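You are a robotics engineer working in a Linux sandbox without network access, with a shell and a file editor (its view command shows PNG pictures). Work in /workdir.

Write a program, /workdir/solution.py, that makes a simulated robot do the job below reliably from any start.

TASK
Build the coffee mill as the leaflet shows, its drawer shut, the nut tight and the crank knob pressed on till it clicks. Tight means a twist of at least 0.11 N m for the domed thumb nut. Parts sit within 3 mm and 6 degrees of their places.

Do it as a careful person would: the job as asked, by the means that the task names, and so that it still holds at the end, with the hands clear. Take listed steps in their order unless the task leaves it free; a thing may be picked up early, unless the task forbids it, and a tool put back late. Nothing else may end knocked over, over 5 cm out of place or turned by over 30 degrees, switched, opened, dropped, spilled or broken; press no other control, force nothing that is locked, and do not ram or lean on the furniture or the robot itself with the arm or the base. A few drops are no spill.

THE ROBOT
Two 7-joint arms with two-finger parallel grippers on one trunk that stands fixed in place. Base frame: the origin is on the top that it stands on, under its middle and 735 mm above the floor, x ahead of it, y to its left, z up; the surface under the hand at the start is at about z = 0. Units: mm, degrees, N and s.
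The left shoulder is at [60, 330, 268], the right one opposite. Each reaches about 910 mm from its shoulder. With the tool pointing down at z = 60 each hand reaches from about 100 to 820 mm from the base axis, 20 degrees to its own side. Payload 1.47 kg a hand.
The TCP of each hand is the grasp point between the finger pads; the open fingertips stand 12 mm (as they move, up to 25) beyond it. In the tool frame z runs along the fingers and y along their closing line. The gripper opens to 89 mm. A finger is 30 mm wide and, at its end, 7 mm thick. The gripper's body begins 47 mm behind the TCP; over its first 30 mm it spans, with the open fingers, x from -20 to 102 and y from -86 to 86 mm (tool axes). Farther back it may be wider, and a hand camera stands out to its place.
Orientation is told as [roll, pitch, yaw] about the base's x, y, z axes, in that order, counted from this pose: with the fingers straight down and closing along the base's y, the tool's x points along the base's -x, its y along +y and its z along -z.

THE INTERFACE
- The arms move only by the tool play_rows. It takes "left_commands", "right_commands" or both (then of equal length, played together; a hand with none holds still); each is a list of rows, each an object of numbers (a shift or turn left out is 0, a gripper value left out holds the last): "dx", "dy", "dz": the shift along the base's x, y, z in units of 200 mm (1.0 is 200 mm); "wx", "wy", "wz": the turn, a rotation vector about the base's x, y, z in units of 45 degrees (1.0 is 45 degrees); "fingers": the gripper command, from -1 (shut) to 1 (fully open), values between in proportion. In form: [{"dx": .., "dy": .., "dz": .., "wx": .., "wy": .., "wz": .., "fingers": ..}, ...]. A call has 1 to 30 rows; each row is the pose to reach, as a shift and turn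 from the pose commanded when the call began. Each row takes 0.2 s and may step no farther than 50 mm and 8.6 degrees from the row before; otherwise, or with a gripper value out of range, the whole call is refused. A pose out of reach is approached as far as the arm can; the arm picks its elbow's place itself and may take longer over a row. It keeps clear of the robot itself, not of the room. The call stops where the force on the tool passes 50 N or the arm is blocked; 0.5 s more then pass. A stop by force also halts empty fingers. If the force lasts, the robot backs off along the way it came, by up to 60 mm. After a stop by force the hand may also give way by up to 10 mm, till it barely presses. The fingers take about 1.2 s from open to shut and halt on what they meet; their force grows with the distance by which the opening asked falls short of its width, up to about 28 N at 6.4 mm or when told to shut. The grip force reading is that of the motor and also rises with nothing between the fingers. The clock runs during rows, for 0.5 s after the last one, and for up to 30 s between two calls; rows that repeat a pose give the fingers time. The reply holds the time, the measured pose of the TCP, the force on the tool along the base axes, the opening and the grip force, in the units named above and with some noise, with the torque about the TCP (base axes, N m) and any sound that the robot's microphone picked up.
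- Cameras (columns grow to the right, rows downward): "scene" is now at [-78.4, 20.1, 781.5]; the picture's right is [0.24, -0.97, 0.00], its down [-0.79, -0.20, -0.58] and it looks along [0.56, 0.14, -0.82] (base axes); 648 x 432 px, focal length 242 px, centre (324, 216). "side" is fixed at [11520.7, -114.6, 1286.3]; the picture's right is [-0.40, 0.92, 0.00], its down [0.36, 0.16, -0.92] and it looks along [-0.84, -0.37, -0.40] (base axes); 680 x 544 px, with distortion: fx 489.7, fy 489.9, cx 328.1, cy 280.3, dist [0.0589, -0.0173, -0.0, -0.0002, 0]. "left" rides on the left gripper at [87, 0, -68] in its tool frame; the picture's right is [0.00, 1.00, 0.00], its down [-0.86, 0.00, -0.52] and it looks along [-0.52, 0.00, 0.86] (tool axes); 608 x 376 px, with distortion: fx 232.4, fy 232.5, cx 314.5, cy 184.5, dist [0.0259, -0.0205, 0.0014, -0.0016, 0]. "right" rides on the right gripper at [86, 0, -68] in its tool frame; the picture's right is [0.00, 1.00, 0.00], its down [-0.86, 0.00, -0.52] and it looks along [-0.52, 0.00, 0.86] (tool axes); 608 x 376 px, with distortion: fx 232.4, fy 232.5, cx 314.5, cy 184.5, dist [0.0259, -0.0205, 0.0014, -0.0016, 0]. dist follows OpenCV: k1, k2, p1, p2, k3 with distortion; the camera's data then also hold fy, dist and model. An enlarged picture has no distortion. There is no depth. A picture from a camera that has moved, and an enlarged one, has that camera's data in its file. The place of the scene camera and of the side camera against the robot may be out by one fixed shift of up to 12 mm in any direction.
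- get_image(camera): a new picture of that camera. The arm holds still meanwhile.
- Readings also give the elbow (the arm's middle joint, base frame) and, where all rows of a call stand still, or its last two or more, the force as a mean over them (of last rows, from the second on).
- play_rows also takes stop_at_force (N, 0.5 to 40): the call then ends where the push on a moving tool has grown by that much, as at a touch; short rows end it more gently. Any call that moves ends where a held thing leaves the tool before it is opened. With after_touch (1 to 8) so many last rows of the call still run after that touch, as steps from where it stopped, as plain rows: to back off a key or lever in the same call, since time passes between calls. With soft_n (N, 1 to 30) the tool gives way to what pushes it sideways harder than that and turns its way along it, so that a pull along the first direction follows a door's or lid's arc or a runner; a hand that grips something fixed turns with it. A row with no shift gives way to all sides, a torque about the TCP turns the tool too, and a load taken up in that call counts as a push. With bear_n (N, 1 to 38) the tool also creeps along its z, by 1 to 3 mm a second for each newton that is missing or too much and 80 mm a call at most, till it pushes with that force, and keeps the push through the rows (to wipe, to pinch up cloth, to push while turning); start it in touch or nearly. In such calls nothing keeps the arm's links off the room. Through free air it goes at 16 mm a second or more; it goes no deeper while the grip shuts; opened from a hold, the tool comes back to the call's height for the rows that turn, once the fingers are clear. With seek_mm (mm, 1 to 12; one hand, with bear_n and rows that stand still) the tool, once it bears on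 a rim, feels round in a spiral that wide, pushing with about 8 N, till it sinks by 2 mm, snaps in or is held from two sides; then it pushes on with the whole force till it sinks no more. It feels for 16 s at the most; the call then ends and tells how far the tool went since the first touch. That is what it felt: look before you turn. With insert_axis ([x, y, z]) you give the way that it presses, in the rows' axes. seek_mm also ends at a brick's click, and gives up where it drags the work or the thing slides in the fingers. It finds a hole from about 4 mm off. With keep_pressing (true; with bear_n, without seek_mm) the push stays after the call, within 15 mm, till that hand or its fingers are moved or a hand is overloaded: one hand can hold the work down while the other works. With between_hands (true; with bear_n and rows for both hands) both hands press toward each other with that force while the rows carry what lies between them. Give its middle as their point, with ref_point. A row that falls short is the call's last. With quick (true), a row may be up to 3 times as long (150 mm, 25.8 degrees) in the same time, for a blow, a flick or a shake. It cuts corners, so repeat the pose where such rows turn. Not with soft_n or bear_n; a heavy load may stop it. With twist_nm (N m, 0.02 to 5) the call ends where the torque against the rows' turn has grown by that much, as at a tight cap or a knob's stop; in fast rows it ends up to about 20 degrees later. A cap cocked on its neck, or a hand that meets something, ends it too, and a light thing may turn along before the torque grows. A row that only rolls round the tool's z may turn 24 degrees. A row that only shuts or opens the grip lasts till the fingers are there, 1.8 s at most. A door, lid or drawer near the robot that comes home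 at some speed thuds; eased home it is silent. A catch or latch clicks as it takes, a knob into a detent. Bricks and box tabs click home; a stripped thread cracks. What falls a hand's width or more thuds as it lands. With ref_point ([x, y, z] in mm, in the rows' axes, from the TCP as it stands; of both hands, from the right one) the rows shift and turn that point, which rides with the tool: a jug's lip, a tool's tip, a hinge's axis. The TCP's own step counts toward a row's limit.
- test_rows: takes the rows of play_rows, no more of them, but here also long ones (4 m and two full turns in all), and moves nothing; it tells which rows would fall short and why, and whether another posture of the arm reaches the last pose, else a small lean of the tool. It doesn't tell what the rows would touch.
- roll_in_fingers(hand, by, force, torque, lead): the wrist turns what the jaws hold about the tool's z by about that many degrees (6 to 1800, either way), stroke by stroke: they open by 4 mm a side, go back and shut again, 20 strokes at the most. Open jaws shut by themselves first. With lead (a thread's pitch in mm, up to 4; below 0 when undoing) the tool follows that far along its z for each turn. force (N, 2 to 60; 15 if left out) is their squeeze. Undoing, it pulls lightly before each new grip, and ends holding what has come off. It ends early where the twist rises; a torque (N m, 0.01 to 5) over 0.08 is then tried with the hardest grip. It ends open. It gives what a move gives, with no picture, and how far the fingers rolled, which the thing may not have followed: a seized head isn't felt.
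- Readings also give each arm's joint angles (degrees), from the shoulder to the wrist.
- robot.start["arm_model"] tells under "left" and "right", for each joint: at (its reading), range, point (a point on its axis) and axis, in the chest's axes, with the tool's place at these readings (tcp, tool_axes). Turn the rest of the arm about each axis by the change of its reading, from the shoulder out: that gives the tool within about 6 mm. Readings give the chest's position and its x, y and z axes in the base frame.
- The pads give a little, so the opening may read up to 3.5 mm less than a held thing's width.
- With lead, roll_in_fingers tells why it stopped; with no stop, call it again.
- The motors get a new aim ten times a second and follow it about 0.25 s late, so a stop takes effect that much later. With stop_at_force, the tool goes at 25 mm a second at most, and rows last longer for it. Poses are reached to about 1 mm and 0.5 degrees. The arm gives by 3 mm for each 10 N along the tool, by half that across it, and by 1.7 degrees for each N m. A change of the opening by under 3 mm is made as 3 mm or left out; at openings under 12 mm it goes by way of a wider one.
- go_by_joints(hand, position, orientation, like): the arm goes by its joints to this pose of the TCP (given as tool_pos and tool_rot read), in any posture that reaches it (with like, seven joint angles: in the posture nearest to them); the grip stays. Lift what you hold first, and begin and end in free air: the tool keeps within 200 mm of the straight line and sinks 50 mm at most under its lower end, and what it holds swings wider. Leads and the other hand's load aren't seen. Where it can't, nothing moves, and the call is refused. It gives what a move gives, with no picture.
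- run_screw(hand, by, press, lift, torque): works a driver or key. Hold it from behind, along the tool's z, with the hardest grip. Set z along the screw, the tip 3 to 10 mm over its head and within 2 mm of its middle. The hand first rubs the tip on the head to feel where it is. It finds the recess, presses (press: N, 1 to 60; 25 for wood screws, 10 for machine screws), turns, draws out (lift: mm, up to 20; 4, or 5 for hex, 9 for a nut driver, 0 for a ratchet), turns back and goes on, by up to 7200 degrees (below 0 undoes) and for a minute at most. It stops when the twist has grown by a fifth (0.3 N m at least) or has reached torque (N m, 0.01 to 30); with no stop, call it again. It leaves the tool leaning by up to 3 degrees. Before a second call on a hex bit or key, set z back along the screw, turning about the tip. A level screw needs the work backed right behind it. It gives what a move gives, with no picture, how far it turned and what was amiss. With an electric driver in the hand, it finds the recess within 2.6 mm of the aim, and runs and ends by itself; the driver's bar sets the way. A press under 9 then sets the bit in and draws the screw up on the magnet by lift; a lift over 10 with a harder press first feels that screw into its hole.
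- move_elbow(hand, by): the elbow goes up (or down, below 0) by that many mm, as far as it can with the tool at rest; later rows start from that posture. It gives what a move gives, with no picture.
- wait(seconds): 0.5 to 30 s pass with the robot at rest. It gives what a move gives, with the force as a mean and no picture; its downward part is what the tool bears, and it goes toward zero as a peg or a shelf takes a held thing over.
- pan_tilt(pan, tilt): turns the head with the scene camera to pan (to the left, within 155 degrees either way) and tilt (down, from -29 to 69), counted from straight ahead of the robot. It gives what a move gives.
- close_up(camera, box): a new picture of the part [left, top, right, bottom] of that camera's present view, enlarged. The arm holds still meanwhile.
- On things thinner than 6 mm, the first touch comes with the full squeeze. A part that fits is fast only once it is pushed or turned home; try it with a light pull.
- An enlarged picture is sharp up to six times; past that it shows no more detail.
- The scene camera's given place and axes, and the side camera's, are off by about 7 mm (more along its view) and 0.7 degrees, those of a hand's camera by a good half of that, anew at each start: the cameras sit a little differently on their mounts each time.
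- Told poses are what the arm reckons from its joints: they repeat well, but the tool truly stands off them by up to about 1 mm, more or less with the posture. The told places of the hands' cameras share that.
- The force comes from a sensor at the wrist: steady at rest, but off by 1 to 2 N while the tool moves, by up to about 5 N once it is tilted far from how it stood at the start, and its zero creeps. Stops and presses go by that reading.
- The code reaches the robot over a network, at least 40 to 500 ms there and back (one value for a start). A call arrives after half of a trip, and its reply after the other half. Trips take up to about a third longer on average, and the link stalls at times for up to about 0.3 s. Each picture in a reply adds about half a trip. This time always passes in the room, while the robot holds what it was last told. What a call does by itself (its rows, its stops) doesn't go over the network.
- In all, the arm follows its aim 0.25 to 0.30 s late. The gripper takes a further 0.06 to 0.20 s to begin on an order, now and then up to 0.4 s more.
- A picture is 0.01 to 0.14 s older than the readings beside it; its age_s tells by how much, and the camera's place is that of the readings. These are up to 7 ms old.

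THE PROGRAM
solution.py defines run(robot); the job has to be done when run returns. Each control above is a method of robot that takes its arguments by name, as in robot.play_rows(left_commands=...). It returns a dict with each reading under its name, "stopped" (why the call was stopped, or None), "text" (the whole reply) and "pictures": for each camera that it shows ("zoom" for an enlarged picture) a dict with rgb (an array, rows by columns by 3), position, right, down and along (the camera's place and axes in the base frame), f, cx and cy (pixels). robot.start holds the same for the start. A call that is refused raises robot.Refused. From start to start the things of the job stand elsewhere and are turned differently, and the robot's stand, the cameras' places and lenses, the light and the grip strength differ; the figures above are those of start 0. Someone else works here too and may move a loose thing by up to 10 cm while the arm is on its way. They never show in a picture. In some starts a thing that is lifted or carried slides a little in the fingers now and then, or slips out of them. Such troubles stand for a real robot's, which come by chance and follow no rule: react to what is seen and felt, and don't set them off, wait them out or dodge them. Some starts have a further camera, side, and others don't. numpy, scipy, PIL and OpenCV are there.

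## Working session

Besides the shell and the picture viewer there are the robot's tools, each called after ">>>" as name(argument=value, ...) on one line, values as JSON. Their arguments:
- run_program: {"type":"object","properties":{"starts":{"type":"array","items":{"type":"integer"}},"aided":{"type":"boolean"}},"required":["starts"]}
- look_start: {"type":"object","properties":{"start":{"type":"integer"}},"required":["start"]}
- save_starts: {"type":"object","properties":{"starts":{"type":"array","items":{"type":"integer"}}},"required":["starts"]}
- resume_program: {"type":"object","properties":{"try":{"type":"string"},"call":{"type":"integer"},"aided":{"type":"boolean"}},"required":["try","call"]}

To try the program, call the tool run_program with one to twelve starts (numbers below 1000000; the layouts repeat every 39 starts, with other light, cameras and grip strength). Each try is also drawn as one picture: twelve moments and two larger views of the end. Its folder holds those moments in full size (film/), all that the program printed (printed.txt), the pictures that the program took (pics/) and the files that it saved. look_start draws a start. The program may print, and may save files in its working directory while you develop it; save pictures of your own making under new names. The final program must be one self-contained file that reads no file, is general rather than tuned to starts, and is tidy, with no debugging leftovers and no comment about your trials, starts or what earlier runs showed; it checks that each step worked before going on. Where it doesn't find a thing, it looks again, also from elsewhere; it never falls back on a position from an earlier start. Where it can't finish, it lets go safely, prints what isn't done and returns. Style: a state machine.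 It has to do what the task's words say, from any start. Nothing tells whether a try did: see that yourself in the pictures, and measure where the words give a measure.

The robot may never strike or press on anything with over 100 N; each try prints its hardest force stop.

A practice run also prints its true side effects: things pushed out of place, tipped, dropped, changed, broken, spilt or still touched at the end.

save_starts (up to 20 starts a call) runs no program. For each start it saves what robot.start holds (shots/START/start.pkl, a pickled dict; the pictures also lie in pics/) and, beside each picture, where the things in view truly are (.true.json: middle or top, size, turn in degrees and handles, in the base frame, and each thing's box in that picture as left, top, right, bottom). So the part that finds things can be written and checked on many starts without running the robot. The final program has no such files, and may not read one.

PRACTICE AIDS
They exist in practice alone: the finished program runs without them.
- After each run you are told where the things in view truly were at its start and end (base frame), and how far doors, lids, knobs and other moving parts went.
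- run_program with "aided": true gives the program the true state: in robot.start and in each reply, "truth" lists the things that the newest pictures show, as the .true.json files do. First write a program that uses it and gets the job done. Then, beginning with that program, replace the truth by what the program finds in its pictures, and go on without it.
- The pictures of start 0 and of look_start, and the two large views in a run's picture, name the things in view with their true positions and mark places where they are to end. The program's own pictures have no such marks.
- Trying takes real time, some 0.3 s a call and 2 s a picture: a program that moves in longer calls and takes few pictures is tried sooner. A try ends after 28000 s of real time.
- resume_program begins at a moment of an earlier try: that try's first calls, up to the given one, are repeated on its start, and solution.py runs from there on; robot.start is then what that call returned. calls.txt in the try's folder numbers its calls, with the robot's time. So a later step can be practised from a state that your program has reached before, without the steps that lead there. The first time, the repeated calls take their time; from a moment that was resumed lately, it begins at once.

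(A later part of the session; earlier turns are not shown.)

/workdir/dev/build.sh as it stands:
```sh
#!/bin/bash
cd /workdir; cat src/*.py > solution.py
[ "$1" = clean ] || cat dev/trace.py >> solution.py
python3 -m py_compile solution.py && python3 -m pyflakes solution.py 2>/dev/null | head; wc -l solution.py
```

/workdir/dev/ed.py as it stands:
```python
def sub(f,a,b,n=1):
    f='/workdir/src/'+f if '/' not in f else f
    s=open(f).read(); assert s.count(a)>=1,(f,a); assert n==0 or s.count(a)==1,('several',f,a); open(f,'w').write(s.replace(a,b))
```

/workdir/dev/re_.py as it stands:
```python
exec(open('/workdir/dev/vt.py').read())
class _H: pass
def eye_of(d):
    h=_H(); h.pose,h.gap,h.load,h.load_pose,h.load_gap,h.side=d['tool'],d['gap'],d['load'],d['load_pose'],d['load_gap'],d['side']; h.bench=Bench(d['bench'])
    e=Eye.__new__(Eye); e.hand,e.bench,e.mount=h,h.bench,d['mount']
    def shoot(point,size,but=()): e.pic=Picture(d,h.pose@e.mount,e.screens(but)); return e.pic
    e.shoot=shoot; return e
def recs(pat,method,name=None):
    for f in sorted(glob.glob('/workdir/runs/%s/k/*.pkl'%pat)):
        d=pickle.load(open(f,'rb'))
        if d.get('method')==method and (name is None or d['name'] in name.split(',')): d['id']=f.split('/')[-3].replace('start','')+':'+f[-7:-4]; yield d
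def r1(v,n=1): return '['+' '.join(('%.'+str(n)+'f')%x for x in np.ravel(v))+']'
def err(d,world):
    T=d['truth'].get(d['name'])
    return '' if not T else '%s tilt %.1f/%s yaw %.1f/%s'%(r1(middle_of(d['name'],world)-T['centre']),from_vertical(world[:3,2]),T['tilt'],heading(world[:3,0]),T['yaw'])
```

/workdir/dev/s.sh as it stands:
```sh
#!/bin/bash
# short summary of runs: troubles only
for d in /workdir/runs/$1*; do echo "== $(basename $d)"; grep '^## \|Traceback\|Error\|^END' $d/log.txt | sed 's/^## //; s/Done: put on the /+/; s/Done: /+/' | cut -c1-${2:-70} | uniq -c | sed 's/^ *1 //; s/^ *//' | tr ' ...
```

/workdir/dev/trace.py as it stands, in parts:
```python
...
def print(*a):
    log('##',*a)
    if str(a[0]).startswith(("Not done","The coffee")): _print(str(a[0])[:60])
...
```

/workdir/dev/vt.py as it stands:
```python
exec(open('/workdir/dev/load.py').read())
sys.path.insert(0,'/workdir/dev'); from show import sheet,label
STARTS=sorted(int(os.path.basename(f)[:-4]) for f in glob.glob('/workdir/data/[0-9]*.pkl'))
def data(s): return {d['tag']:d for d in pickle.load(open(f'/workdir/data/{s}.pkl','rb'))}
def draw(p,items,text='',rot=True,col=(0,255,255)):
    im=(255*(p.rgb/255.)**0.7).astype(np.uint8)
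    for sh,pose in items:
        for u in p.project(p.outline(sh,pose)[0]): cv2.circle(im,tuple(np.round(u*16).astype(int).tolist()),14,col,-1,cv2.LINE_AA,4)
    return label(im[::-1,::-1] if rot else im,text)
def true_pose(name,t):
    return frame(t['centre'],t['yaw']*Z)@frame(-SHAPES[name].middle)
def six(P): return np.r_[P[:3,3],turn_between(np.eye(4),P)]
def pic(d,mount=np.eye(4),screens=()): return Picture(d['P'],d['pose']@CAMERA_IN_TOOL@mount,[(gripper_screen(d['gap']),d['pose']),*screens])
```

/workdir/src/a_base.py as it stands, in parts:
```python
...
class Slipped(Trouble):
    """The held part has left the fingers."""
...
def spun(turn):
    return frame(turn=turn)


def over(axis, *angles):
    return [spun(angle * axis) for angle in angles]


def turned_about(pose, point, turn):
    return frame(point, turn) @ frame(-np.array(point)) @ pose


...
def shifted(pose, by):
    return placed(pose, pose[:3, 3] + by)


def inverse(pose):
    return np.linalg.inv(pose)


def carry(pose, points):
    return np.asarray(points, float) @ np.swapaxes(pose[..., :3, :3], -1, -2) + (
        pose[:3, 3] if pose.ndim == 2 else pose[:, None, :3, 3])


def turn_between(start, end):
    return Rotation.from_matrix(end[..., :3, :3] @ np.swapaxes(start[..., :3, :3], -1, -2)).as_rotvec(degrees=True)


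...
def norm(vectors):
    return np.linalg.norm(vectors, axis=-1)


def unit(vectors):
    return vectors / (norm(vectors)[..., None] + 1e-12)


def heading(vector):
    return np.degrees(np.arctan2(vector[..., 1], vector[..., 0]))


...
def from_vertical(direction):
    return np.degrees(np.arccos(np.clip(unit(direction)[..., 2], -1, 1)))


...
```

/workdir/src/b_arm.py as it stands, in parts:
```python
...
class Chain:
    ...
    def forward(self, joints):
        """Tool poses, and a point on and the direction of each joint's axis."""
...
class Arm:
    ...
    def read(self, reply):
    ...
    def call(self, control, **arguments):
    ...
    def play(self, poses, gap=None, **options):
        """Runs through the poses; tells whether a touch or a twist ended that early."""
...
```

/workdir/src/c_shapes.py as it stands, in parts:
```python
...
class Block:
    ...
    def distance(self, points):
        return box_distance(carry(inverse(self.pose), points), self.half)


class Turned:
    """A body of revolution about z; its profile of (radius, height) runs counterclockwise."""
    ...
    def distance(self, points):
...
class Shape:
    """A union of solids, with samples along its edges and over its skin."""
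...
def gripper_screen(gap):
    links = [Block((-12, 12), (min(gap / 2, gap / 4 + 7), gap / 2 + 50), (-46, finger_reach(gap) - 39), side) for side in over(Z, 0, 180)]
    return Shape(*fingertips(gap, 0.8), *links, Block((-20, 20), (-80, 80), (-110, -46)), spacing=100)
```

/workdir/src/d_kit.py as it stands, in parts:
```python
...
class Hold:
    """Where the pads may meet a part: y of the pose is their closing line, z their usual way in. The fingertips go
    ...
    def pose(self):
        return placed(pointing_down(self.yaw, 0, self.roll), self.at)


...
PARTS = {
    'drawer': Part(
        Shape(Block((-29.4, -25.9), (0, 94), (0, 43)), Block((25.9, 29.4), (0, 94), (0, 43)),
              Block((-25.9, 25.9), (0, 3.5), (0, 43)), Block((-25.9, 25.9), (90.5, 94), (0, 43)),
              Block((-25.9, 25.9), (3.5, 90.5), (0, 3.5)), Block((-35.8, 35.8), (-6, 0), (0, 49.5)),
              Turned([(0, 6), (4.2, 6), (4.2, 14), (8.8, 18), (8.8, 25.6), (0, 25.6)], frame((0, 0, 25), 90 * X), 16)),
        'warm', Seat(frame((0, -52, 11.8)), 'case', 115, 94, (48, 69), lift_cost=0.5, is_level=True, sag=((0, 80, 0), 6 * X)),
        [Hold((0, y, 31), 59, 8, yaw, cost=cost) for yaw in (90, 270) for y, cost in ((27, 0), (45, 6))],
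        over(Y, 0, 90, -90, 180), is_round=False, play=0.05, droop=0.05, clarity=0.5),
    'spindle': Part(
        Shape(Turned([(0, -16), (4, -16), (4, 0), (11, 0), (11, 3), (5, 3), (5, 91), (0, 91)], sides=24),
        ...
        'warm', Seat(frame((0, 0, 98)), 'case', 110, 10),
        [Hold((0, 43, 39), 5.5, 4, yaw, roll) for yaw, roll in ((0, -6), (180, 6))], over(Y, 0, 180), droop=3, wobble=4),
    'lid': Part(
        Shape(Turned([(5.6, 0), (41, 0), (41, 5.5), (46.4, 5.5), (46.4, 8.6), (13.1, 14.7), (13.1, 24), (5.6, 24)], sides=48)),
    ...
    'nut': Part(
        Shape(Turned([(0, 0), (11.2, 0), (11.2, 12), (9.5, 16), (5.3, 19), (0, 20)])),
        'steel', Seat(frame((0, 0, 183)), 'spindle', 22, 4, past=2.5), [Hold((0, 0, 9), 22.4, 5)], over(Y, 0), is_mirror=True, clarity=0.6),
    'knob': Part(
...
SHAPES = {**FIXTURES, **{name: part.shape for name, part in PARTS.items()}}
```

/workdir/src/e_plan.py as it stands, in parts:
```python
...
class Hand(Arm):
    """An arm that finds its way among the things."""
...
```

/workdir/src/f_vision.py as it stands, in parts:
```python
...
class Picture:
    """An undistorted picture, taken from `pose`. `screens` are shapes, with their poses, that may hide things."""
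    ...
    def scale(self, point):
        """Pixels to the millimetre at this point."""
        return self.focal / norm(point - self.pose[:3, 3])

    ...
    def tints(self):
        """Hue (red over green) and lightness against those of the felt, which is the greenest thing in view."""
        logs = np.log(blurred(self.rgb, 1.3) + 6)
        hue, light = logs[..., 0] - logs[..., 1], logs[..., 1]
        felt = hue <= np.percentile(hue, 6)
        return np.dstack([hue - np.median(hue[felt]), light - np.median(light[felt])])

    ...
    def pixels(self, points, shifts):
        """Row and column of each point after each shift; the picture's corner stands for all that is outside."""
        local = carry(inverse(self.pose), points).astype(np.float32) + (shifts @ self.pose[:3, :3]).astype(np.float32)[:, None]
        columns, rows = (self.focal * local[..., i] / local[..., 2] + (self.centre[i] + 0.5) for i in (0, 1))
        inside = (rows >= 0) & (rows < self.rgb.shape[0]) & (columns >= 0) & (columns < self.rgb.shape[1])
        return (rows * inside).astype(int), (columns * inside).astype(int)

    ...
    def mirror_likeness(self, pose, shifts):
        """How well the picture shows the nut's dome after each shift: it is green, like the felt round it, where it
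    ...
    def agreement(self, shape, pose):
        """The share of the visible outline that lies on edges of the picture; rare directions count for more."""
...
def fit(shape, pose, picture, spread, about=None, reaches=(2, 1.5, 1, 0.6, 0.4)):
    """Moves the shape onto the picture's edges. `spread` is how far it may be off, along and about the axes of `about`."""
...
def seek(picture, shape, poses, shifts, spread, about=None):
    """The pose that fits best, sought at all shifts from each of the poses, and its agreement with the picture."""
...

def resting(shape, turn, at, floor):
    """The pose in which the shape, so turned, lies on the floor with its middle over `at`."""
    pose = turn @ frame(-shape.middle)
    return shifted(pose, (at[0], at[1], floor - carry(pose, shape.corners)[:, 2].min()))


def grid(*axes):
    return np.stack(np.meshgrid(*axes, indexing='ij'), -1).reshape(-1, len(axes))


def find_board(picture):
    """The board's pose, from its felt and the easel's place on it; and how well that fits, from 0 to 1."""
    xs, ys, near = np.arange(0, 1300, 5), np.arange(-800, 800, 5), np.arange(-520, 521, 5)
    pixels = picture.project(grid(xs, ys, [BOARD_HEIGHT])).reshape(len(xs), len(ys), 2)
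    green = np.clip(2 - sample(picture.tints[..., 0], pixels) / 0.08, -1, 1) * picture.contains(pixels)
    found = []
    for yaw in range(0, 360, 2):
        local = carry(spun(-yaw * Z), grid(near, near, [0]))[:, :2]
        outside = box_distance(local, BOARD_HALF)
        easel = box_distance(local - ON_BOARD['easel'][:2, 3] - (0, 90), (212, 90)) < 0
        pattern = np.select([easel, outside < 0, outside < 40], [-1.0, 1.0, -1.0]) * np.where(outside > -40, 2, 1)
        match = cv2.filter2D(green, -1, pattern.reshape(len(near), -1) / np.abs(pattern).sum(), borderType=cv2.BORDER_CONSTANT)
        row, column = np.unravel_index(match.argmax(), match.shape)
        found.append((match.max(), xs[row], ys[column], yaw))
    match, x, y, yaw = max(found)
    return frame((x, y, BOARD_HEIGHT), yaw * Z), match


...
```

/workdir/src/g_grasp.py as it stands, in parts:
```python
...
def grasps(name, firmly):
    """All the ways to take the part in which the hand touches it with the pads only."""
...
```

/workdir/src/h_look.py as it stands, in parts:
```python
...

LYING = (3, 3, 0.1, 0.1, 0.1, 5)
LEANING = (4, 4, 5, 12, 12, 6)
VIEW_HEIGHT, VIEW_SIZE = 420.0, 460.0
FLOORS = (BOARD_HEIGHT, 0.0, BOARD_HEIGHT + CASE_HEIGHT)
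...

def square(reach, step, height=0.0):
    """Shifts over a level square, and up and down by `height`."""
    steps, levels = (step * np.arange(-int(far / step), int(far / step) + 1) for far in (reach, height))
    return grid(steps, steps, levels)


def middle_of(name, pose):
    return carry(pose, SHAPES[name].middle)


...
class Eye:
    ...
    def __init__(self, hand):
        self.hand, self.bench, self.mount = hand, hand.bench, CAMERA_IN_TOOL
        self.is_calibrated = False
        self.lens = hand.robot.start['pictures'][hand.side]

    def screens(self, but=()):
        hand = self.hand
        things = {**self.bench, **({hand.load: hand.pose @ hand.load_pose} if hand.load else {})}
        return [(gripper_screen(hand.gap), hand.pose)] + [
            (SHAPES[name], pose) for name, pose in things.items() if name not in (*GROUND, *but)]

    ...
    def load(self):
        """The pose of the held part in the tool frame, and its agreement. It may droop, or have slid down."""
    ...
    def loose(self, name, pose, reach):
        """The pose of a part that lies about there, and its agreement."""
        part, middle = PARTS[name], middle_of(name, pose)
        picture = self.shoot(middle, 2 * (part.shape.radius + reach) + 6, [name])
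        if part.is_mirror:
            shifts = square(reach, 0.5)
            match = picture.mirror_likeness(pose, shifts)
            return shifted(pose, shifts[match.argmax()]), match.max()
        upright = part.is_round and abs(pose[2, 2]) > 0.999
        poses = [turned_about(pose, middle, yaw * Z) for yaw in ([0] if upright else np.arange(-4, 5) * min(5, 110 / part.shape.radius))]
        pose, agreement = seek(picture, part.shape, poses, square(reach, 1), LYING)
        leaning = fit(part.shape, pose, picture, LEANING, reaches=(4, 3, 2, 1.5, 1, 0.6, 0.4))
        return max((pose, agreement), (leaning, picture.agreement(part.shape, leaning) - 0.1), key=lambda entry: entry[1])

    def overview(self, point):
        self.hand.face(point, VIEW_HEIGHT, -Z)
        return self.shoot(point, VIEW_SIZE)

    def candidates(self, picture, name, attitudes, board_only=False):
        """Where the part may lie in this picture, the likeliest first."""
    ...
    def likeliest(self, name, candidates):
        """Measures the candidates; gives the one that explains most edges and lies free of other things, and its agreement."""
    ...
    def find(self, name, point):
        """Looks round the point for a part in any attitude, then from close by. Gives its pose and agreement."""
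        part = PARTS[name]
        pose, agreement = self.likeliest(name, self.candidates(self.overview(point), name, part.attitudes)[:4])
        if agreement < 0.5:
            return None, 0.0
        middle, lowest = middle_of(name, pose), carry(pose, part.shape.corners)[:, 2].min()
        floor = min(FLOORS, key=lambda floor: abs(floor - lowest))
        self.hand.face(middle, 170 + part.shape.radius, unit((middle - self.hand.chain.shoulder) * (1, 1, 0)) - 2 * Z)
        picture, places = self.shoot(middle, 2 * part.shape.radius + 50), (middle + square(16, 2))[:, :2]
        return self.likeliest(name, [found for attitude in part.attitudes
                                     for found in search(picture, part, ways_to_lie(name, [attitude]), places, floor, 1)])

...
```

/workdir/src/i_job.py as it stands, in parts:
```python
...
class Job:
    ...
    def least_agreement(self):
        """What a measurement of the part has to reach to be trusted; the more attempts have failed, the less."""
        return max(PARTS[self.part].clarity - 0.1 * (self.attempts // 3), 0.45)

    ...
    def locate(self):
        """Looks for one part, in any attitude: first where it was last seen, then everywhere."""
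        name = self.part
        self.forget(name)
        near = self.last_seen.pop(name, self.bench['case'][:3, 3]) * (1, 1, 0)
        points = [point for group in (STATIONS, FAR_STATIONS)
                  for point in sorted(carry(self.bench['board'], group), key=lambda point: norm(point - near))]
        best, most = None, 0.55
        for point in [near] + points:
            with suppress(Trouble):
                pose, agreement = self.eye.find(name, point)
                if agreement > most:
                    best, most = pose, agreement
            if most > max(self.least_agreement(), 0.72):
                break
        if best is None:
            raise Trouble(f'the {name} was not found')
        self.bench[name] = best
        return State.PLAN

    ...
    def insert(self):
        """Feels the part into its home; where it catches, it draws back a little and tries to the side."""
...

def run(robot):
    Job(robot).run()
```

View /tmp/a.png

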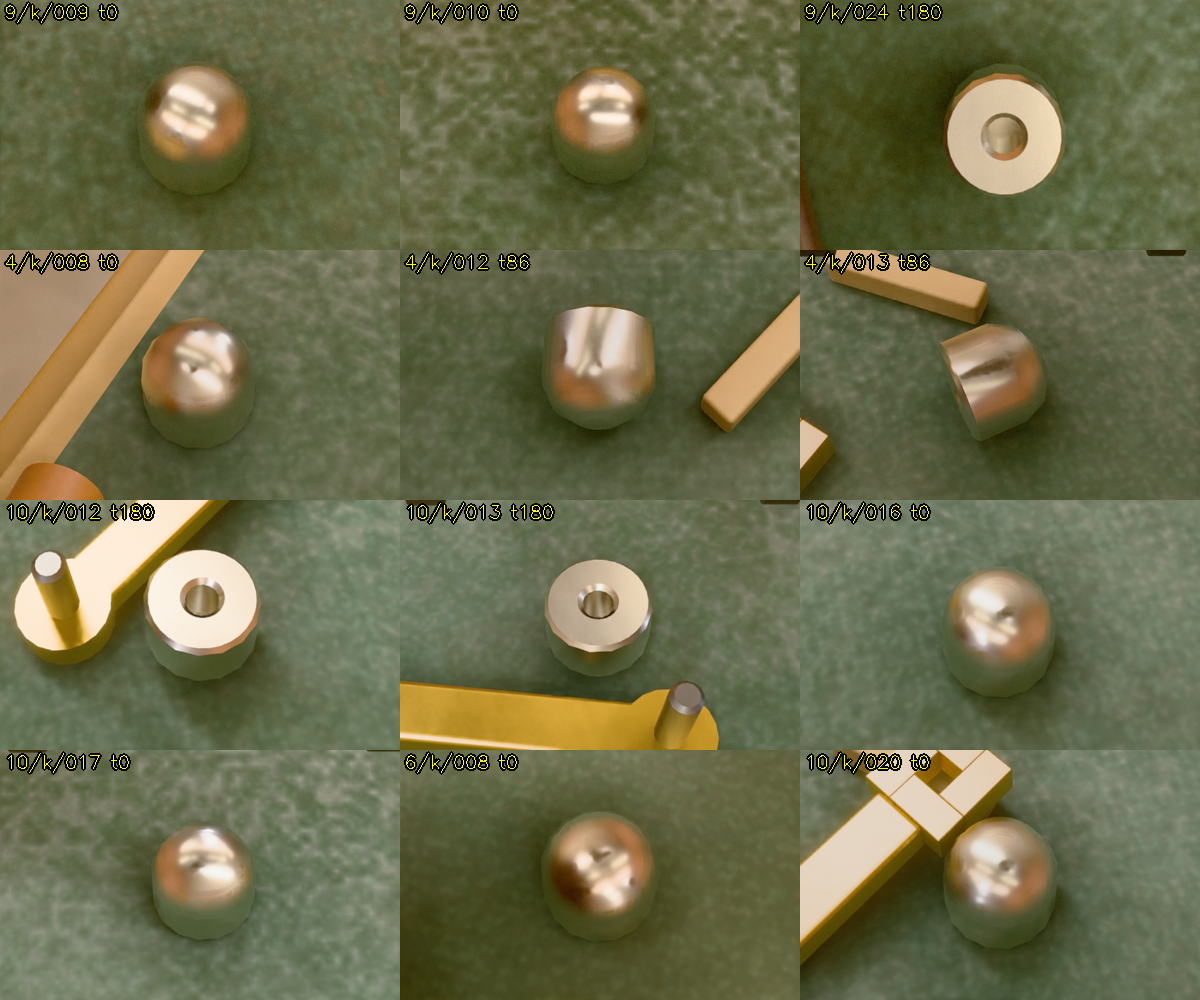

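```bash
cd /workdir; dev/build.sh; cat > /tmp/n.py <<'EOF'
exec(open('/workdir/dev/re_.py').read())
sh=Shape(Turned([(0,10),(4,10),(4, 0), (11.2, 0), (11.2, 12), (9.5, 16), (5.3, 19), (0, 20)]))
def ml(p,shape,pose,shifts):
    centre=carry(pose,shape.middle); view=unit(p.pose[:3,3]-centre); side=unit(np.cross(view,X))
    disc=grid(*[np.linspace(-1.1,1.1,21)]*2); disc=disc[norm(disc)<1.11]@[side,np.cross(view,side)]
    pts=carry(inverse(pose),centre+15*(disc+view)); ray=-view@pose[:3,:3]
    for _ in range(12): pts=pts+np.minimum(shape.distance(pts),5)[:,None]*ray
    hit=shape.distance(pts)<0.3
    n=unit(np.stack([shape.distance(pts+e)-shape.distance(pts-e) for e in np.eye(3)],1))@pose[:3,:3].T
    rise=2*(n@view)*n[:,2]-view[2]; shines=np.clip(rise/0.3+1.5,0,1)*hit
    seen=np.clip((p.tints[...,0][p.pixels(centre+15*disc,shifts)]-0.15)/0.12,0,1)
    return 1.1*seen@(shines/shines.sum()-(1-shines)/(1-shines).sum())
for f in ('9/k/009','9/k/010','4/k/008','10/k/016','10/k/017','6/k/008','10/k/020','9/k/023','9/k/024','10/k/011','10/k/012','10/k/013','4/k/011','4/k/012','4/k/013','9/k/007','9/k/022','4/k/010','10/k/010'):
    d=pickle.load(open('/workdir/runs/038_start%s.pkl'%f,'rb')); p=Picture(d,d['tool']@d['mount'],[(gripper_screen(d['gap']),d['tool'])]); T=d['truth']['nut']; o=[]
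    sp=square(3,.5); old=p.mirror_likeness(resting(sh,np.eye(4),T['centre'],9),sp).max()
    for a in (0,88,180):
        poses=[resting(sh,spun(y*Z)@spun(a*Y),T['centre'],9) for y in (range(0,360,15) if a==88 else [0])]
        m,P=max([(m.max(),shifted(q,sp[m.argmax()])) for q in poses for m in [ml(p,sh,q,sp)]],key=lambda x:x[0])
        Q,ag=seek(p,sh,poses,square(3,1),LYING)
        F=fit(sh,P,p,LYING,reaches=(1.5,1,.6,.4))
        o.append('m%.2f/%.2f e%.2f %s'%(m,p.agreement(sh,F),ag,r1((carry(F,sh.middle)-T['centre'])[:2],0))+(' y%.0f %.0f %.0f'%(heading(P[:3,2]),heading(F[:3,2]),heading(Q[:3,2])) if a==88 else ''))
    print(f,T['tilt'],'old %.2f'%old,*o,sep=' | ')
EOF
python3 /tmp/n.py
```

```text
1988 solution.py
9/k/009 | 0 | old 0.93 | m0.97/0.62 e0.64 [0 2] | m0.98/0.49 e0.49 [-2 -1] y-75 -70 -70 | m0.91/0.40 e0.33 [-2 0]
9/k/010 | 0 | old 0.94 | m0.96/0.75 e0.75 [-2 1] | m0.98/0.44 e0.53 [3 -1] y-30 -30 -18 | m0.91/0.41 e0.41 [2 1]
4/k/008 | 0 | old 0.81 | m0.81/0.79 e0.80 [0 1] | m0.91/0.42 e0.61 [-3 -2] y-75 -63 -141 | m0.86/0.49 e0.49 [-3 -2]
10/k/016 | 0 | old 0.95 | m0.96/0.69 e0.69 [0 0] | m0.98/0.52 e0.52 [-3 -2] y-105 -96 -81 | m0.88/0.33 e0.33 [-3 -1]
10/k/017 | 0 | old 0.93 | m0.94/0.77 e0.76 [-0 1] | m0.96/0.55 e0.62 [4 2] y60 69 -77 | m0.90/0.39 e0.39 [3 1]
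6/k/008 | 0 | old 0.94 | m1.00/0.89 e0.89 [1 -0] | m0.97/0.46 e0.57 [-1 2] y105 105 153 | m0.87/0.42 e0.42 [-2 1]
10/k/020 | 0 | old 0.75 | m0.74/0.95 e0.94 [0 0] | m0.90/0.57 e0.78 [-3 -3] y-105 -109 -149 | m0.85/0.46 e0.47 [-2 -1]
9/k/023 | 180 | old 0.70 | m0.79/0.84 e0.83 [-0 2] | m0.87/0.70 e0.73 [-1 -2] y-90 -92 -104 | m0.91/0.96 e0.96 [-1 -0]
9/k/024 | 180 | old 0.73 | m0.81/0.83 e0.82 [-0 2] | m0.89/0.72 e0.69 [-1 -2] y-90 -91 -79 | m0.93/0.95 e0.97 [-1 -0]
10/k/011 | 180 | old 0.70 | m0.70/0.94 e0.94 [4 2] | m0.81/0.93 e0.91 [-1 -1] y-135 -144 -152 | m0.74/0.97 e0.97 [0 -0]
10/k/012 | 180 | old 0.71 | m0.72/0.92 e0.95 [4 1] | m0.82/0.89 e0.92 [-0 -1] y-120 -135 -153 | m0.77/0.97 e0.97 [0 -0]
10/k/013 | 180 | old 0.80 | m0.86/0.97 e0.97 [-1 -3] | m0.94/0.87 e0.96 [1 2] y45 66 79 | m0.93/0.99 e0.99 [0 1]
4/k/011 | 86 | old 0.70 | m0.78/0.35 e0.70 [1 -1] | m0.87/0.87 e0.89 [0 1] y135 137 138 | m0.89/0.64 e0.63 [1 -1]
4/k/012 | 86 | old 0.74 | m0.82/0.28 e0.58 [1 -1] | m0.90/0.86 e0.86 [0 0] y135 135 135 | m0.92/0.58 e0.58 [1 -0]
4/k/013 | 86 | old 0.86 | m0.89/0.45 e0.52 [-0 -1] | m0.96/0.49 e0.84 [5 1] y60 42 135 | m0.89/0.37 e0.33 [4 0]
9/k/007 | 0 | old 0.80 | m0.84/0.70 e0.59 [-3 -2] | m0.88/0.66 e0.56 [-5 -2] y-15 -15 45 | m0.80/0.51 e0.62 [-3 -3]
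9/k/022 | 180 | old -0.09 | m-0.05/0.00 e0.00 [3 3] | m-0.04/0.00 e0.00 [3 3] y-135 -135 0 | m-0.35/0.00 e0.00 [3 3]
4/k/010 | 86 | old 0.69 | m0.79/0.65 e0.60 [2 -2] | m0.81/0.52 e0.90 [4 -4] y-30 -30 122 | m0.82/0.57 e0.61 [4 -3]
10/k/010 | 180 | old 0.21 | m0.20/0.62 e1.00 [-3 -4] | m0.21/0.99 e0.97 [0 0] y180 -180 -150 | m0.17/0.94 e0.97 [1 0]
```

```bash
cd /workdir; cat > /tmp/e.py <<'EOF'
import sys; sys.path.insert(0,'/workdir/dev')
from ed import sub
sub('d_kit.py',"Shape(Turned([(0, 0), (11.2, 0), (11.2, 12), (9.5, 16), (5.3, 19), (0, 20)])),","Shape(Turned([(0, 10), (4, 10), (4, 0), (11.2, 0), (11.2, 12), (9.5, 16), (5.3, 19), (0, 20)])),")
sub('d_kit.py',"over(Y, 0), is_mirror=True","over(Y, 0, 88, 180), is_mirror=True")
sub('d_kit.py',"""for yaw, roll in ((0, -6), (180, 6))], over(Y, 0, 180), droop=3, wobble=4),""","""for yaw, roll in ((0, -6), (180, 6))]
        + [Hold((0, 0, 5), 50, 4, cost=10, tilts=(110, 180), is_firm=False)], over(Y, 0, 59.8, 180), droop=3, wobble=4),""")
sub('d_kit.py',"""for y, cost in ((27, 0), (45, 6))],
""","""for y, cost in ((27, 0), (45, 6))]
        + [Hold((x, -3, 47), 6, 3, yaw, cost=40, tilts=(30, 60), offsets=(0,), is_firm=False) for x in (-33.5, 33.5) for yaw in (0, 180)],
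""")
sub('h_look.py','''        if part.is_mirror:
            shifts = square(reach, 0.5)
            match = picture.mirror_likeness(pose, shifts)
            return shifted(pose, shifts[match.argmax()]), match.max()
        upright = part.is_round and abs(pose[2, 2]) > 0.999
''','''        upright = part.is_round and abs(pose[2, 2]) > 0.999
        if part.is_mirror:
            return seek_mirror(picture, part.shape, pose, reach)
''')
sub('f_vision.py','''def resting(''','''def seek_mirror(picture, shape, pose, reach):
    """Like `seek`, for the nut: it is found by what it mirrors, and its edges, faint when it stands, tell its attitude."""
    shifts = square(reach, 0.5)
    match = picture.mirror_likeness(pose, shifts)
    pose = shifted(pose, shifts[match.argmax()])
    if match.max() < 0.55:
        return pose, 0.0
    yaws = [0] if abs(pose[2, 2]) > 0.9 else range(0, 360, 15)
    fitted, agreement = seek(picture, shape, [turned_about(pose, carry(pose, shape.middle), yaw * Z) for yaw in yaws], square(4, 1), LYING)
    return (pose, min(agreement + 0.15, 1)) if pose[2, 2] > 0.9 else (fitted, agreement)


def resting(''')
sq='''def square(reach, step, height=0.0):
    """Shifts over a level square, and up and down by `height`."""
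    steps, levels = (step * np.arange(-int(far / step), int(far / step) + 1) for far in (reach, height))
    return grid(steps, steps, levels)


'''
sub('h_look.py',sq,'')
sub('f_vision.py','def find_board(',sq+'def find_board(')
sub('h_look.py',"""LYING = (3, 3, 0.1, 0.1, 0.1, 5)
LEANING = (4, 4, 5, 12, 12, 6)
""","")
sub('f_vision.py',"""pictures

def sample(""","""pictures

LYING = (3, 3, 0.1, 0.1, 0.1, 5)
LEANING = (4, 4, 5, 12, 12, 6)


def sample(""")
sub('h_look.py',"""        pose, agreement = self.likeliest(name, self.candidates(self.overview(point), name, part.attitudes)[:4])
""","""        attitudes = part.attitudes[:1] if part.is_mirror else part.attitudes
        pose, agreement = self.likeliest(name, self.candidates(self.overview(point), name, attitudes)[:4])
""")
sub('h_look.py',"""        upright = part.is_round and abs(pose[2, 2]) > 0.999
        if part.is_mirror:
            return seek_mirror(picture, part.shape, pose, reach)
""","""        if part.is_mirror:
            return seek_mirror(picture, part.shape, pose, reach)
        upright = part.is_round and abs(pose[2, 2]) > 0.999
""")
EOF
python3 /tmp/e.py; dev/build.sh; cat > /tmp/n.py <<'EOF'
exec(open('/workdir/dev/re_.py').read())
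o=[]
for d in recs('03[347]*','loose','nut'):
    e=eye_of(d); P,a=e.loose(*d['args']); o.append('%s %.2f>%.2f'%(d['id'],d['out'][1],a))
print(*o,sep=' | '); o=[]
for m in('load','seated'):
  for d in recs('037*',m,'nut'):
    e=eye_of(d); P,a=getattr(e,m)(*d['args']); o.append('%.2f>%.2f %.1f'%(d['out'][1],a,norm((P-d['out'][0])[:3,3])))
print(*o,sep=' | ')
sh=SHAPES['nut']
for f in ('9/k/009','9/k/010','4/k/008','10/k/016','10/k/017','6/k/008','10/k/020','9/k/023','9/k/024','10/k/011','10/k/012','10/k/013','4/k/011','4/k/012','4/k/013'):
    d=pickle.load(open('/workdir/runs/038_start%s.pkl'%f,'rb')); e=eye_of(d); T=d['truth']['nut']; e.bench.pop('nut',None)
    c=[(1,resting(sh,a,T['centre'],9)) for a in PARTS['nut'].attitudes]
    P,a=e.likeliest('nut',c); print(f,T['tilt'],'->','%.0f %.2f'%(from_vertical(P[:3,2]),a),r1(middle_of('nut',P)-T['centre']),r1([e.loose('nut',p,5)[1] for _,p in c],2))
for n in('drawer','hopper','nut'): print(n,len(grasps(n,True).poses),len(grasps(n,False).poses))
EOF
python3 /tmp/n.py
```

```text
2003 solution.py
033_0:077 0.94>0.84 | 033_1:066 0.83>0.95 | 034_2:064 0.85>1.00 | 034_3:096 0.91>0.99 | 034_5:081 0.84>0.90 | 034_9:006 0.95>0.93 | 034_9:008 0.94>0.58 | 034_9:009 0.46>0.00 | 034_9:010 0.53>0.00 | 034_9:012 0.95>0.71 | 037_10:054 0.92>0.85 | 037_14:007 0.59>1.00 | 037_14:009 0.67>0.94 | 037_14:011 0.65>0.97 | 037_14:013 0.66>0.95 | 037_14:017 0.66>0.98 | 037_14:018 0.46>0.00 | 037_14:019 0.62>0.27 | 037_14:021 0.65>0.96 | 037_14:023 0.54>0.00 | 037_14:024 0.42>0.00 | 037_14:025 0.57>0.30 | 037_14:028 0.48>0.00 | 037_14:031 0.43>0.00 | 037_14:032 0.43>0.00 | 037_14:033 0.42>0.00 | 037_14:083 0.75>0.99 | 037_19:006 0.91>0.83 | 037_19:008 0.92>0.52 | 037_19:009 0.59>0.75 | 037_19:010 0.66>0.37 | 037_19:012 0.95>0.81 | 037_19:085 0.94>0.83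 | 037_27:129 0.84>0.91 | 037_4:062 0.80>0.97 | 037_6:006 0.91>0.80 | 037_6:008 0.91>0.68 | 037_6:009 0.41>0.00 | 037_6:011 0.89>0.88 | 037_6:089 0.91>0.94 | 037_8:078 0.94>1.00 | 037_9:006 0.94>0.87 | 037_9:008 0.93>0.69 | 037_9:009 0.53>0.00 | 037_9:010 0.44>0.00 | 037_9:012 0.94>0.68 | 037_9:071 0.93>0.77
0.95>0.95 0.3 | 0.98>0.98 0.0 | 0.94>0.94 0.1 | 0.97>1.00 0.6 | 0.98>0.98 0.1 | 0.96>0.98 0.3 | 1.00>0.99 1.0 | 0.96>0.96 0.3 | 0.98>0.98 0.0 | 0.95>0.95 0.0 | 0.83>0.83 0.0 | 0.98>0.98 0.0 | 0.91>0.91 0.0 | 0.94>0.94 0.0 | 0.93>0.93 0.0 | 0.97>0.97 0.0
9/k/009 0 -> 0 0.78 [-0.5 1.5 0.0] [0.78 0.53 0.35]
9/k/010 0 -> 0 0.90 [-1.5 0.0 0.0] [0.90 0.53 0.41]
4/k/008 0 -> 0 0.95 [0.0 0.0 0.0] [0.95 0.60 0.49]
10/k/016 0 -> 0 0.84 [-0.5 0.0 0.0] [0.84 0.53 0.30]
10/k/017 0 -> 0 0.91 [0.0 -0.5 0.0] [0.91 0.58 0.42]
6/k/008 0 -> 0 1.00 [1.0 0.0 0.0] [1.00 0.57 0.42]
10/k/020 0 -> 0 1.00 [0.0 -1.0 0.0] [1.00 0.77 0.51]
9/k/023 180 -> 180 0.97 [-0.8 -0.4 -0.0] [0.98 0.78 0.97]
9/k/024 180 -> 180 0.97 [-0.9 -0.3 -0.2] [0.97 0.78 0.97]
10/k/011 180 -> 180 0.97 [0.0 0.0 -0.0] [1.00 0.90 0.97]
10/k/012 180 -> 180 0.97 [0.0 -0.1 -0.0] [1.00 0.92 0.97]
10/k/013 180 -> 180 0.99 [0.5 0.6 -0.0] [1.00 0.96 0.99]
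4/k/011 86 -> 88 0.89 [0.1 0.5 0.5] [0.85 0.89 0.65]
4/k/012 86 -> 88 0.86 [0.0 0.5 0.6] [0.73 0.86 0.58]
4/k/013 86 -> 88 0.84 [0.2 0.3 0.6] [0.66 0.84 0.33]
drawer 1658 1690
hopper 100 202
nut 720 720
```

```bash
cd /workdir; cat > /tmp/e.py <<'EOF'
import sys; sys.path.insert(0,'/workdir/dev')
from ed import sub
sub('f_vision.py',"""    return (pose, min(agreement + 0.15, 1)) if pose[2, 2] > 0.9 else (fitted, agreement)
""","""    if pose[2, 2] < 0.9:
        return fitted, agreement
    is_far = picture.scale(pose[:3, 3]) < 5
    return pose, min(max(agreement + 0.15, is_far * match.max()), 1)
""")
sub('f_vision.py','''it is found by what it mirrors, and its edges, faint when it stands, tell its attitude."""''','''it is found by what it mirrors. From close by its edges tell its attitude; they are faint
    when it stands."""''')
sub('i_job.py',"if most > max(self.least_agreement(), 0.72):","if most > (PARTS[name].clarity + 0.74) / 2:")
sub('/workdir/dev/trace.py',"def run(robot):","""_follow=Hand.follow; _DROP=set(); _rng=np.random.default_rng(int(os.getcwd().split('start')[-1]))
def _follow2(self,way,target):
    if self.load in _DROP and len(way)>5:
        _DROP.discard(self.load); k=int(len(way)*_rng.uniform(.25,.7)); P=self.chain.forward(way[k:k+3])[0]
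        _follow(self,way[:k+1],P[0]); name,self.load=self.load,None
        v=unit((P[-1]-P[0])[:3,3])*18; w=unit(turn_between(P[0],P[-1]))*4
        self.play([shifted(turned_about(P[0],P[0][:3,3],w*i),v*i) for i in (1,2)],self.gap+14); self.call('wait',seconds=1); self.load=name
        raise Slipped('TEST DROP of the '+name)
    return _follow(self,way,target)
Hand.follow=_follow2
def run(robot):
    if os.path.exists('/workdir/dev/drop.txt'): _DROP.update(PARTS)""")
EOF
python3 /tmp/e.py; touch dev/drop.txt; dev/build.sh
```

```text
2018 solution.py
```

>>> run_program(starts=[7,11,12,13], aided=true)

```text
start 7: the program ran to its end; ended at 2917 s after 755 calls; force stops 0; side effects: none; picture: runs/039_start7/film.png
truly, at the start (base frame, mm): grounds drawer middle [253.0, -213.0, 34.0], turned 39.0 degrees; mill spindle middle [385.0, -108.0, 73.0], turned 0.0 degrees; cone burr middle [424.0, -106.0, 22.0], turned 3.0 degrees; ring burr middle [465.0, -369.0, 24.0], turned 109.0 degrees; bean hopper middle [693.0, -125.0, 31.0], turned -65.0 degrees; copper hopper lid middle [881.0, -93.0, 21.0], turned 92.0 degrees; setting ring middle [705.0, -253.0, 13.0], turned 151.0 degrees; mill crank middle [642.0, -344.0, 22.0], turned -138.0 degrees; domed thumb nut middle [873.0, -292.0, 19.0], turned 100.0 degrees; wooden crank knob middle [739.0, -341.0, 21.0], turned -12.0 degrees; coffee mill leaflet middle [545.0, 63.0, 142.0], turned 0.0 degrees; inlaid mill case middle [545.0, -152.0, 58.0], turned 0.0 degrees; coffee mill board middle [545.0, -108.0, 14.0], turned 0.0 degrees
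truly, at the end (base frame, mm): grounds drawer middle [497.0, -263.0, 63.0], turned -5.0 degrees; mill spindle middle [385.0, -108.0, 73.0], turned 0.0 degrees; cone burr middle [424.0, -106.0, 22.0], turned 3.0 degrees; ring burr middle [465.0, -369.0, 24.0], turned 109.0 degrees; bean hopper middle [693.0, -125.0, 31.0], turned -65.0 degrees; copper hopper lid middle [881.0, -93.0, 21.0], turned 92.0 degrees; setting ring middle [705.0, -253.0, 13.0], turned 151.0 degrees; mill crank middle [642.0, -344.0, 22.0], turned -138.0 degrees; domed thumb nut middle [873.0, -292.0, 19.0], turned 100.0 degrees; wooden crank knob middle [739.0, -341.0, 21.0], turned -12.0 degrees
Not done: put in the drawer; shut the drawer; set in the spi

start 11: the program ran to its end; ended at 1846 s after 992 calls; force stops 0; side effects: none; picture: runs/039_start11/film.png
truly, at the start (base frame, mm): grounds drawer middle [414.0, -320.0, 34.0], turned -29.0 degrees; mill spindle middle [385.0, -108.0, 73.0], turned 0.0 degrees; cone burr middle [220.0, -108.0, 22.0], turned 173.0 degrees; ring burr middle [249.0, -246.0, 24.0], turned 10.0 degrees; bean hopper middle [715.0, -108.0, 31.0], turned 0.0 degrees; copper hopper lid middle [875.0, -109.0, 21.0], turned -124.0 degrees; setting ring middle [823.0, -317.0, 13.0], turned -78.0 degrees; mill crank middle [552.0, -297.0, 22.0], turned -77.0 degrees; domed thumb nut middle [617.0, -361.0, 19.0], turned 66.0 degrees; wooden crank knob middle [614.0, -259.0, 21.0], turned 33.0 degrees; coffee mill leaflet middle [545.0, 63.0, 142.0], turned 0.0 degrees; inlaid mill case middle [545.0, -152.0, 58.0], turned 0.0 degrees; coffee mill board middle [545.0, -108.0, 14.0], turned 0.0 degrees
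truly, at the end (base frame, mm): grounds drawer middle [545.0, -171.0, 44.0], turned 0.0 degrees; mill spindle middle [545.0, -153.0, 133.0], turned -80.0 degrees; bean hopper middle [545.0, -152.0, 129.0], turned 35.0 degrees; copper hopper lid middle [546.0, -152.0, 157.0], turned 157.0 degrees; setting ring middle [616.0, -217.0, 18.0], turned 22.0 degrees; mill crank middle [692.0, -210.0, 22.0], turned -91.0 degrees; domed thumb nut middle [679.0, -330.0, 19.0], turned 27.0 degrees; wooden crank knob middle [544.0, -309.0, 21.0], turned 3.0 degrees
Not done: put on the setting ring; put on the crank; put on

start 12: the program ran to its end; ended at 2221 s after 1050 calls; force stops 0; side effects: none; picture: runs/039_start12/film.png
truly, at the start (base frame, mm): grounds drawer middle [321.0, -280.0, 34.0], turned -23.0 degrees; mill spindle middle [385.0, -108.0, 73.0], turned 0.0 degrees; cone burr middle [438.0, -79.0, 22.0], turned -143.0 degrees; ring burr middle [506.0, -316.0, 24.0], turned -86.0 degrees; bean hopper middle [715.0, -108.0, 31.0], turned 0.0 degrees; copper hopper lid middle [878.0, -117.0, 21.0], turned -58.0 degrees; setting ring middle [748.0, -212.0, 13.0], turned 28.0 degrees; mill crank middle [656.0, -378.0, 22.0], turned -166.0 degrees; domed thumb nut middle [633.0, -273.0, 19.0], turned 117.0 degrees; wooden crank knob middle [577.0, -275.0, 21.0], turned -137.0 degrees; coffee mill leaflet middle [545.0, 63.0, 142.0], turned 0.0 degrees; inlaid mill case middle [545.0, -152.0, 58.0], turned 0.0 degrees; coffee mill board middle [545.0, -108.0, 14.0], turned 0.0 degrees
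truly, at the end (base frame, mm): grounds drawer middle [547.0, -171.0, 44.0], turned 1.0 degrees; mill spindle middle [546.0, -153.0, 133.0], turned -179.0 degrees; cone burr middle [546.0, -153.0, 103.0], turned -48.0 degrees; ring burr middle [546.0, -153.0, 102.0], turned 79.0 degrees; bean hopper middle [547.0, -152.0, 129.0], turned 49.0 degrees; copper hopper lid middle [707.0, -29.0, 48.0], turned -99.0 degrees; setting ring middle [748.0, -212.0, 13.0], turned 28.0 degrees; mill crank middle [656.0, -378.0, 22.0], turned -166.0 degrees; domed thumb nut middle [633.0, -273.0, 19.0], turned 117.0 degrees; wooden crank knob middle [406.0, -231.0, 21.0], turned -102.0 degrees
Not done: put on the lid; put on the setting ring; put on th

start 13: the program ran to its end; ended at 1673 s after 922 calls; force stops 0; side effects: none; picture: runs/039_start13/film.png
truly, at the start (base frame, mm): grounds drawer middle [476.0, -322.0, 34.0], turned 86.0 degrees; mill spindle middle [385.0, -108.0, 73.0], turned 0.0 degrees; cone burr middle [275.0, -130.0, 22.0], turned -112.0 degrees; ring burr middle [303.0, -284.0, 24.0], turned 102.0 degrees; bean hopper middle [698.0, -118.0, 31.0], turned 38.0 degrees; copper hopper lid middle [860.0, -79.0, 21.0], turned 115.0 degrees; setting ring middle [871.0, -186.0, 13.0], turned -172.0 degrees; mill crank middle [605.0, -277.0, 22.0], turned -127.0 degrees; domed thumb nut middle [773.0, -318.0, 19.0], turned 117.0 degrees; wooden crank knob middle [595.0, -373.0, 21.0], turned -10.0 degrees; coffee mill leaflet middle [545.0, 63.0, 142.0], turned 0.0 degrees; inlaid mill case middle [545.0, -152.0, 58.0], turned 0.0 degrees; coffee mill board middle [545.0, -108.0, 14.0], turned 0.0 degrees
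truly, at the end (base frame, mm): grounds drawer middle [545.0, -171.0, 44.0], turned 0.0 degrees; mill spindle middle [473.0, -141.0, 71.0], turned -20.0 degrees; cone burr middle [275.0, -130.0, 22.0], turned -112.0 degrees; ring burr middle [303.0, -284.0, 24.0], turned 102.0 degrees; bean hopper middle [698.0, -118.0, 31.0], turned 38.0 degrees; copper hopper lid middle [860.0, -79.0, 21.0], turned 115.0 degrees; setting ring middle [871.0, -186.0, 13.0], turned -172.0 degrees; mill crank middle [681.0, -308.0, 22.0], turned -171.0 degrees; domed thumb nut middle [773.0, -318.0, 19.0], turned 117.0 degrees; wooden crank knob middle [600.0, -373.0, 21.0], turned -11.0 degrees
Not done: set in the spindle; put on the cone burr; put on t
```

```bash
cd /workdir; dev/s.sh 039 60; for s in 7 11 12 13; do echo "-- $s"; grep -A14 "TEST DROP" runs/039_start$s/log.txt | grep "TEST DROP\|candidates" | sed 's/.*TEST DROP of the//; s/.*candidates.*true/ true/' | tr '\n' ' '; echo; done
```

```text
== 039_start11
SET_ASIDE: TEST DROP of the crank|SET_ASIDE: TEST DROP of the nut|ALIGN: TEST DROP of the drawer|+put in the drawer|+shut the drawer|ALIGN: TEST DROP of the spindle|+set in the spindle|ALIGN: TEST DROP of the cone|+cone burr|ALIGN: TEST DROP of the ring burr|+ring burr|ALIGN: TEST DROP of the hopper|+hopper|ALIGN: TEST DROP of the lid|+lid|ALIGN: TEST DROP of the setting ring|6 PICK: the setting ring is caught on something|2 PLAN: no grasp was found for the setting ring|2 PICK: the setting ring is caught on something|Not done: put on the setting ring; put on the crank; put on |END t1846 real 2585 cpu 598|
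== 039_start12
SET_ASIDE: TEST DROP of the knob|PICK: the knob lies otherwise than it seemed|ALIGN: TEST DROP of the drawer|+put in the drawer|+shut the drawer|ALIGN: TEST DROP of the spindle|+set in the spindle|ALIGN: TEST DROP of the cone|+cone burr|ALIGN: TEST DROP of the ring burr|+ring burr|ALIGN: TEST DROP of the hopper|+hopper|ALIGN: TEST DROP of the lid|10 LOCATE: the lid was not found|Not done: put on the lid; put on the setting ring; put on th|END t2221 real 3184 cpu 952|
== 039_start13
SET_ASIDE: TEST DROP of the crank|ALIGN: TEST DROP of the drawer|+put in the drawer|+shut the drawer|ALIGN: TEST DROP of the spindle|CHECK: the spindle is not seen on the mill|9 LOCATE: the spindle was not found|Not done: set in the spindle; put on the cone burr; put on t|END t1673 real 2562 cpu 816|
== 039_start7
ALIGN: TEST DROP of the drawer|CHECK: the drawer is not seen on the mill|9 LOCATE: the drawer was not found|Not done: put in the drawer; shut the drawer; set in the spi|END t2917 real 4575 cpu 1972|
-- 7
 drawer 
-- 11
 crank  true [605.0, -311.0, 20.0] 90  nut  true [679.0, -330.0, 19.0] 0  drawer  true [434.0, -256.0, 34.0] 0  spindle  true [451.0, -194.0, 17.0] 94  true [451.0, -194.0, 17.0] 94  cone  true [295.0, -82.0, 20.0] 101  ring burr  true [403.0, -206.0, 24.0] 0  hopper  true [697.0, -160.0, 35.0] 11  lid  true [793.0, -57.0, 21.0] 0  setting ring  true [619.0, -216.0, 13.0] 0 
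-- 12
 knob  true [529.0, -224.0, 21.0] 78  drawer  true [492.0, -255.0, 43.0] 90  spindle  true [468.0, -204.0, 17.0] 94  cone  true [440.0, -67.0, 20.0] 101  ring burr  true [334.0, -340.0, 29.0] 90  hopper  true [681.0, -156.0, 31.0] 0  lid  true [707.0, -29.0, 48.0] 51  true [707.0, -29.0, 48.0] 51  true [707.0, -29.0, 48.0] 51  true [707.0, -29.0, 48.0] 51 
-- 13
 crank  true [681.0, -308.0, 22.0] 0  drawer  true [526.0, -365.0, 34.0] 0  spindle 
```

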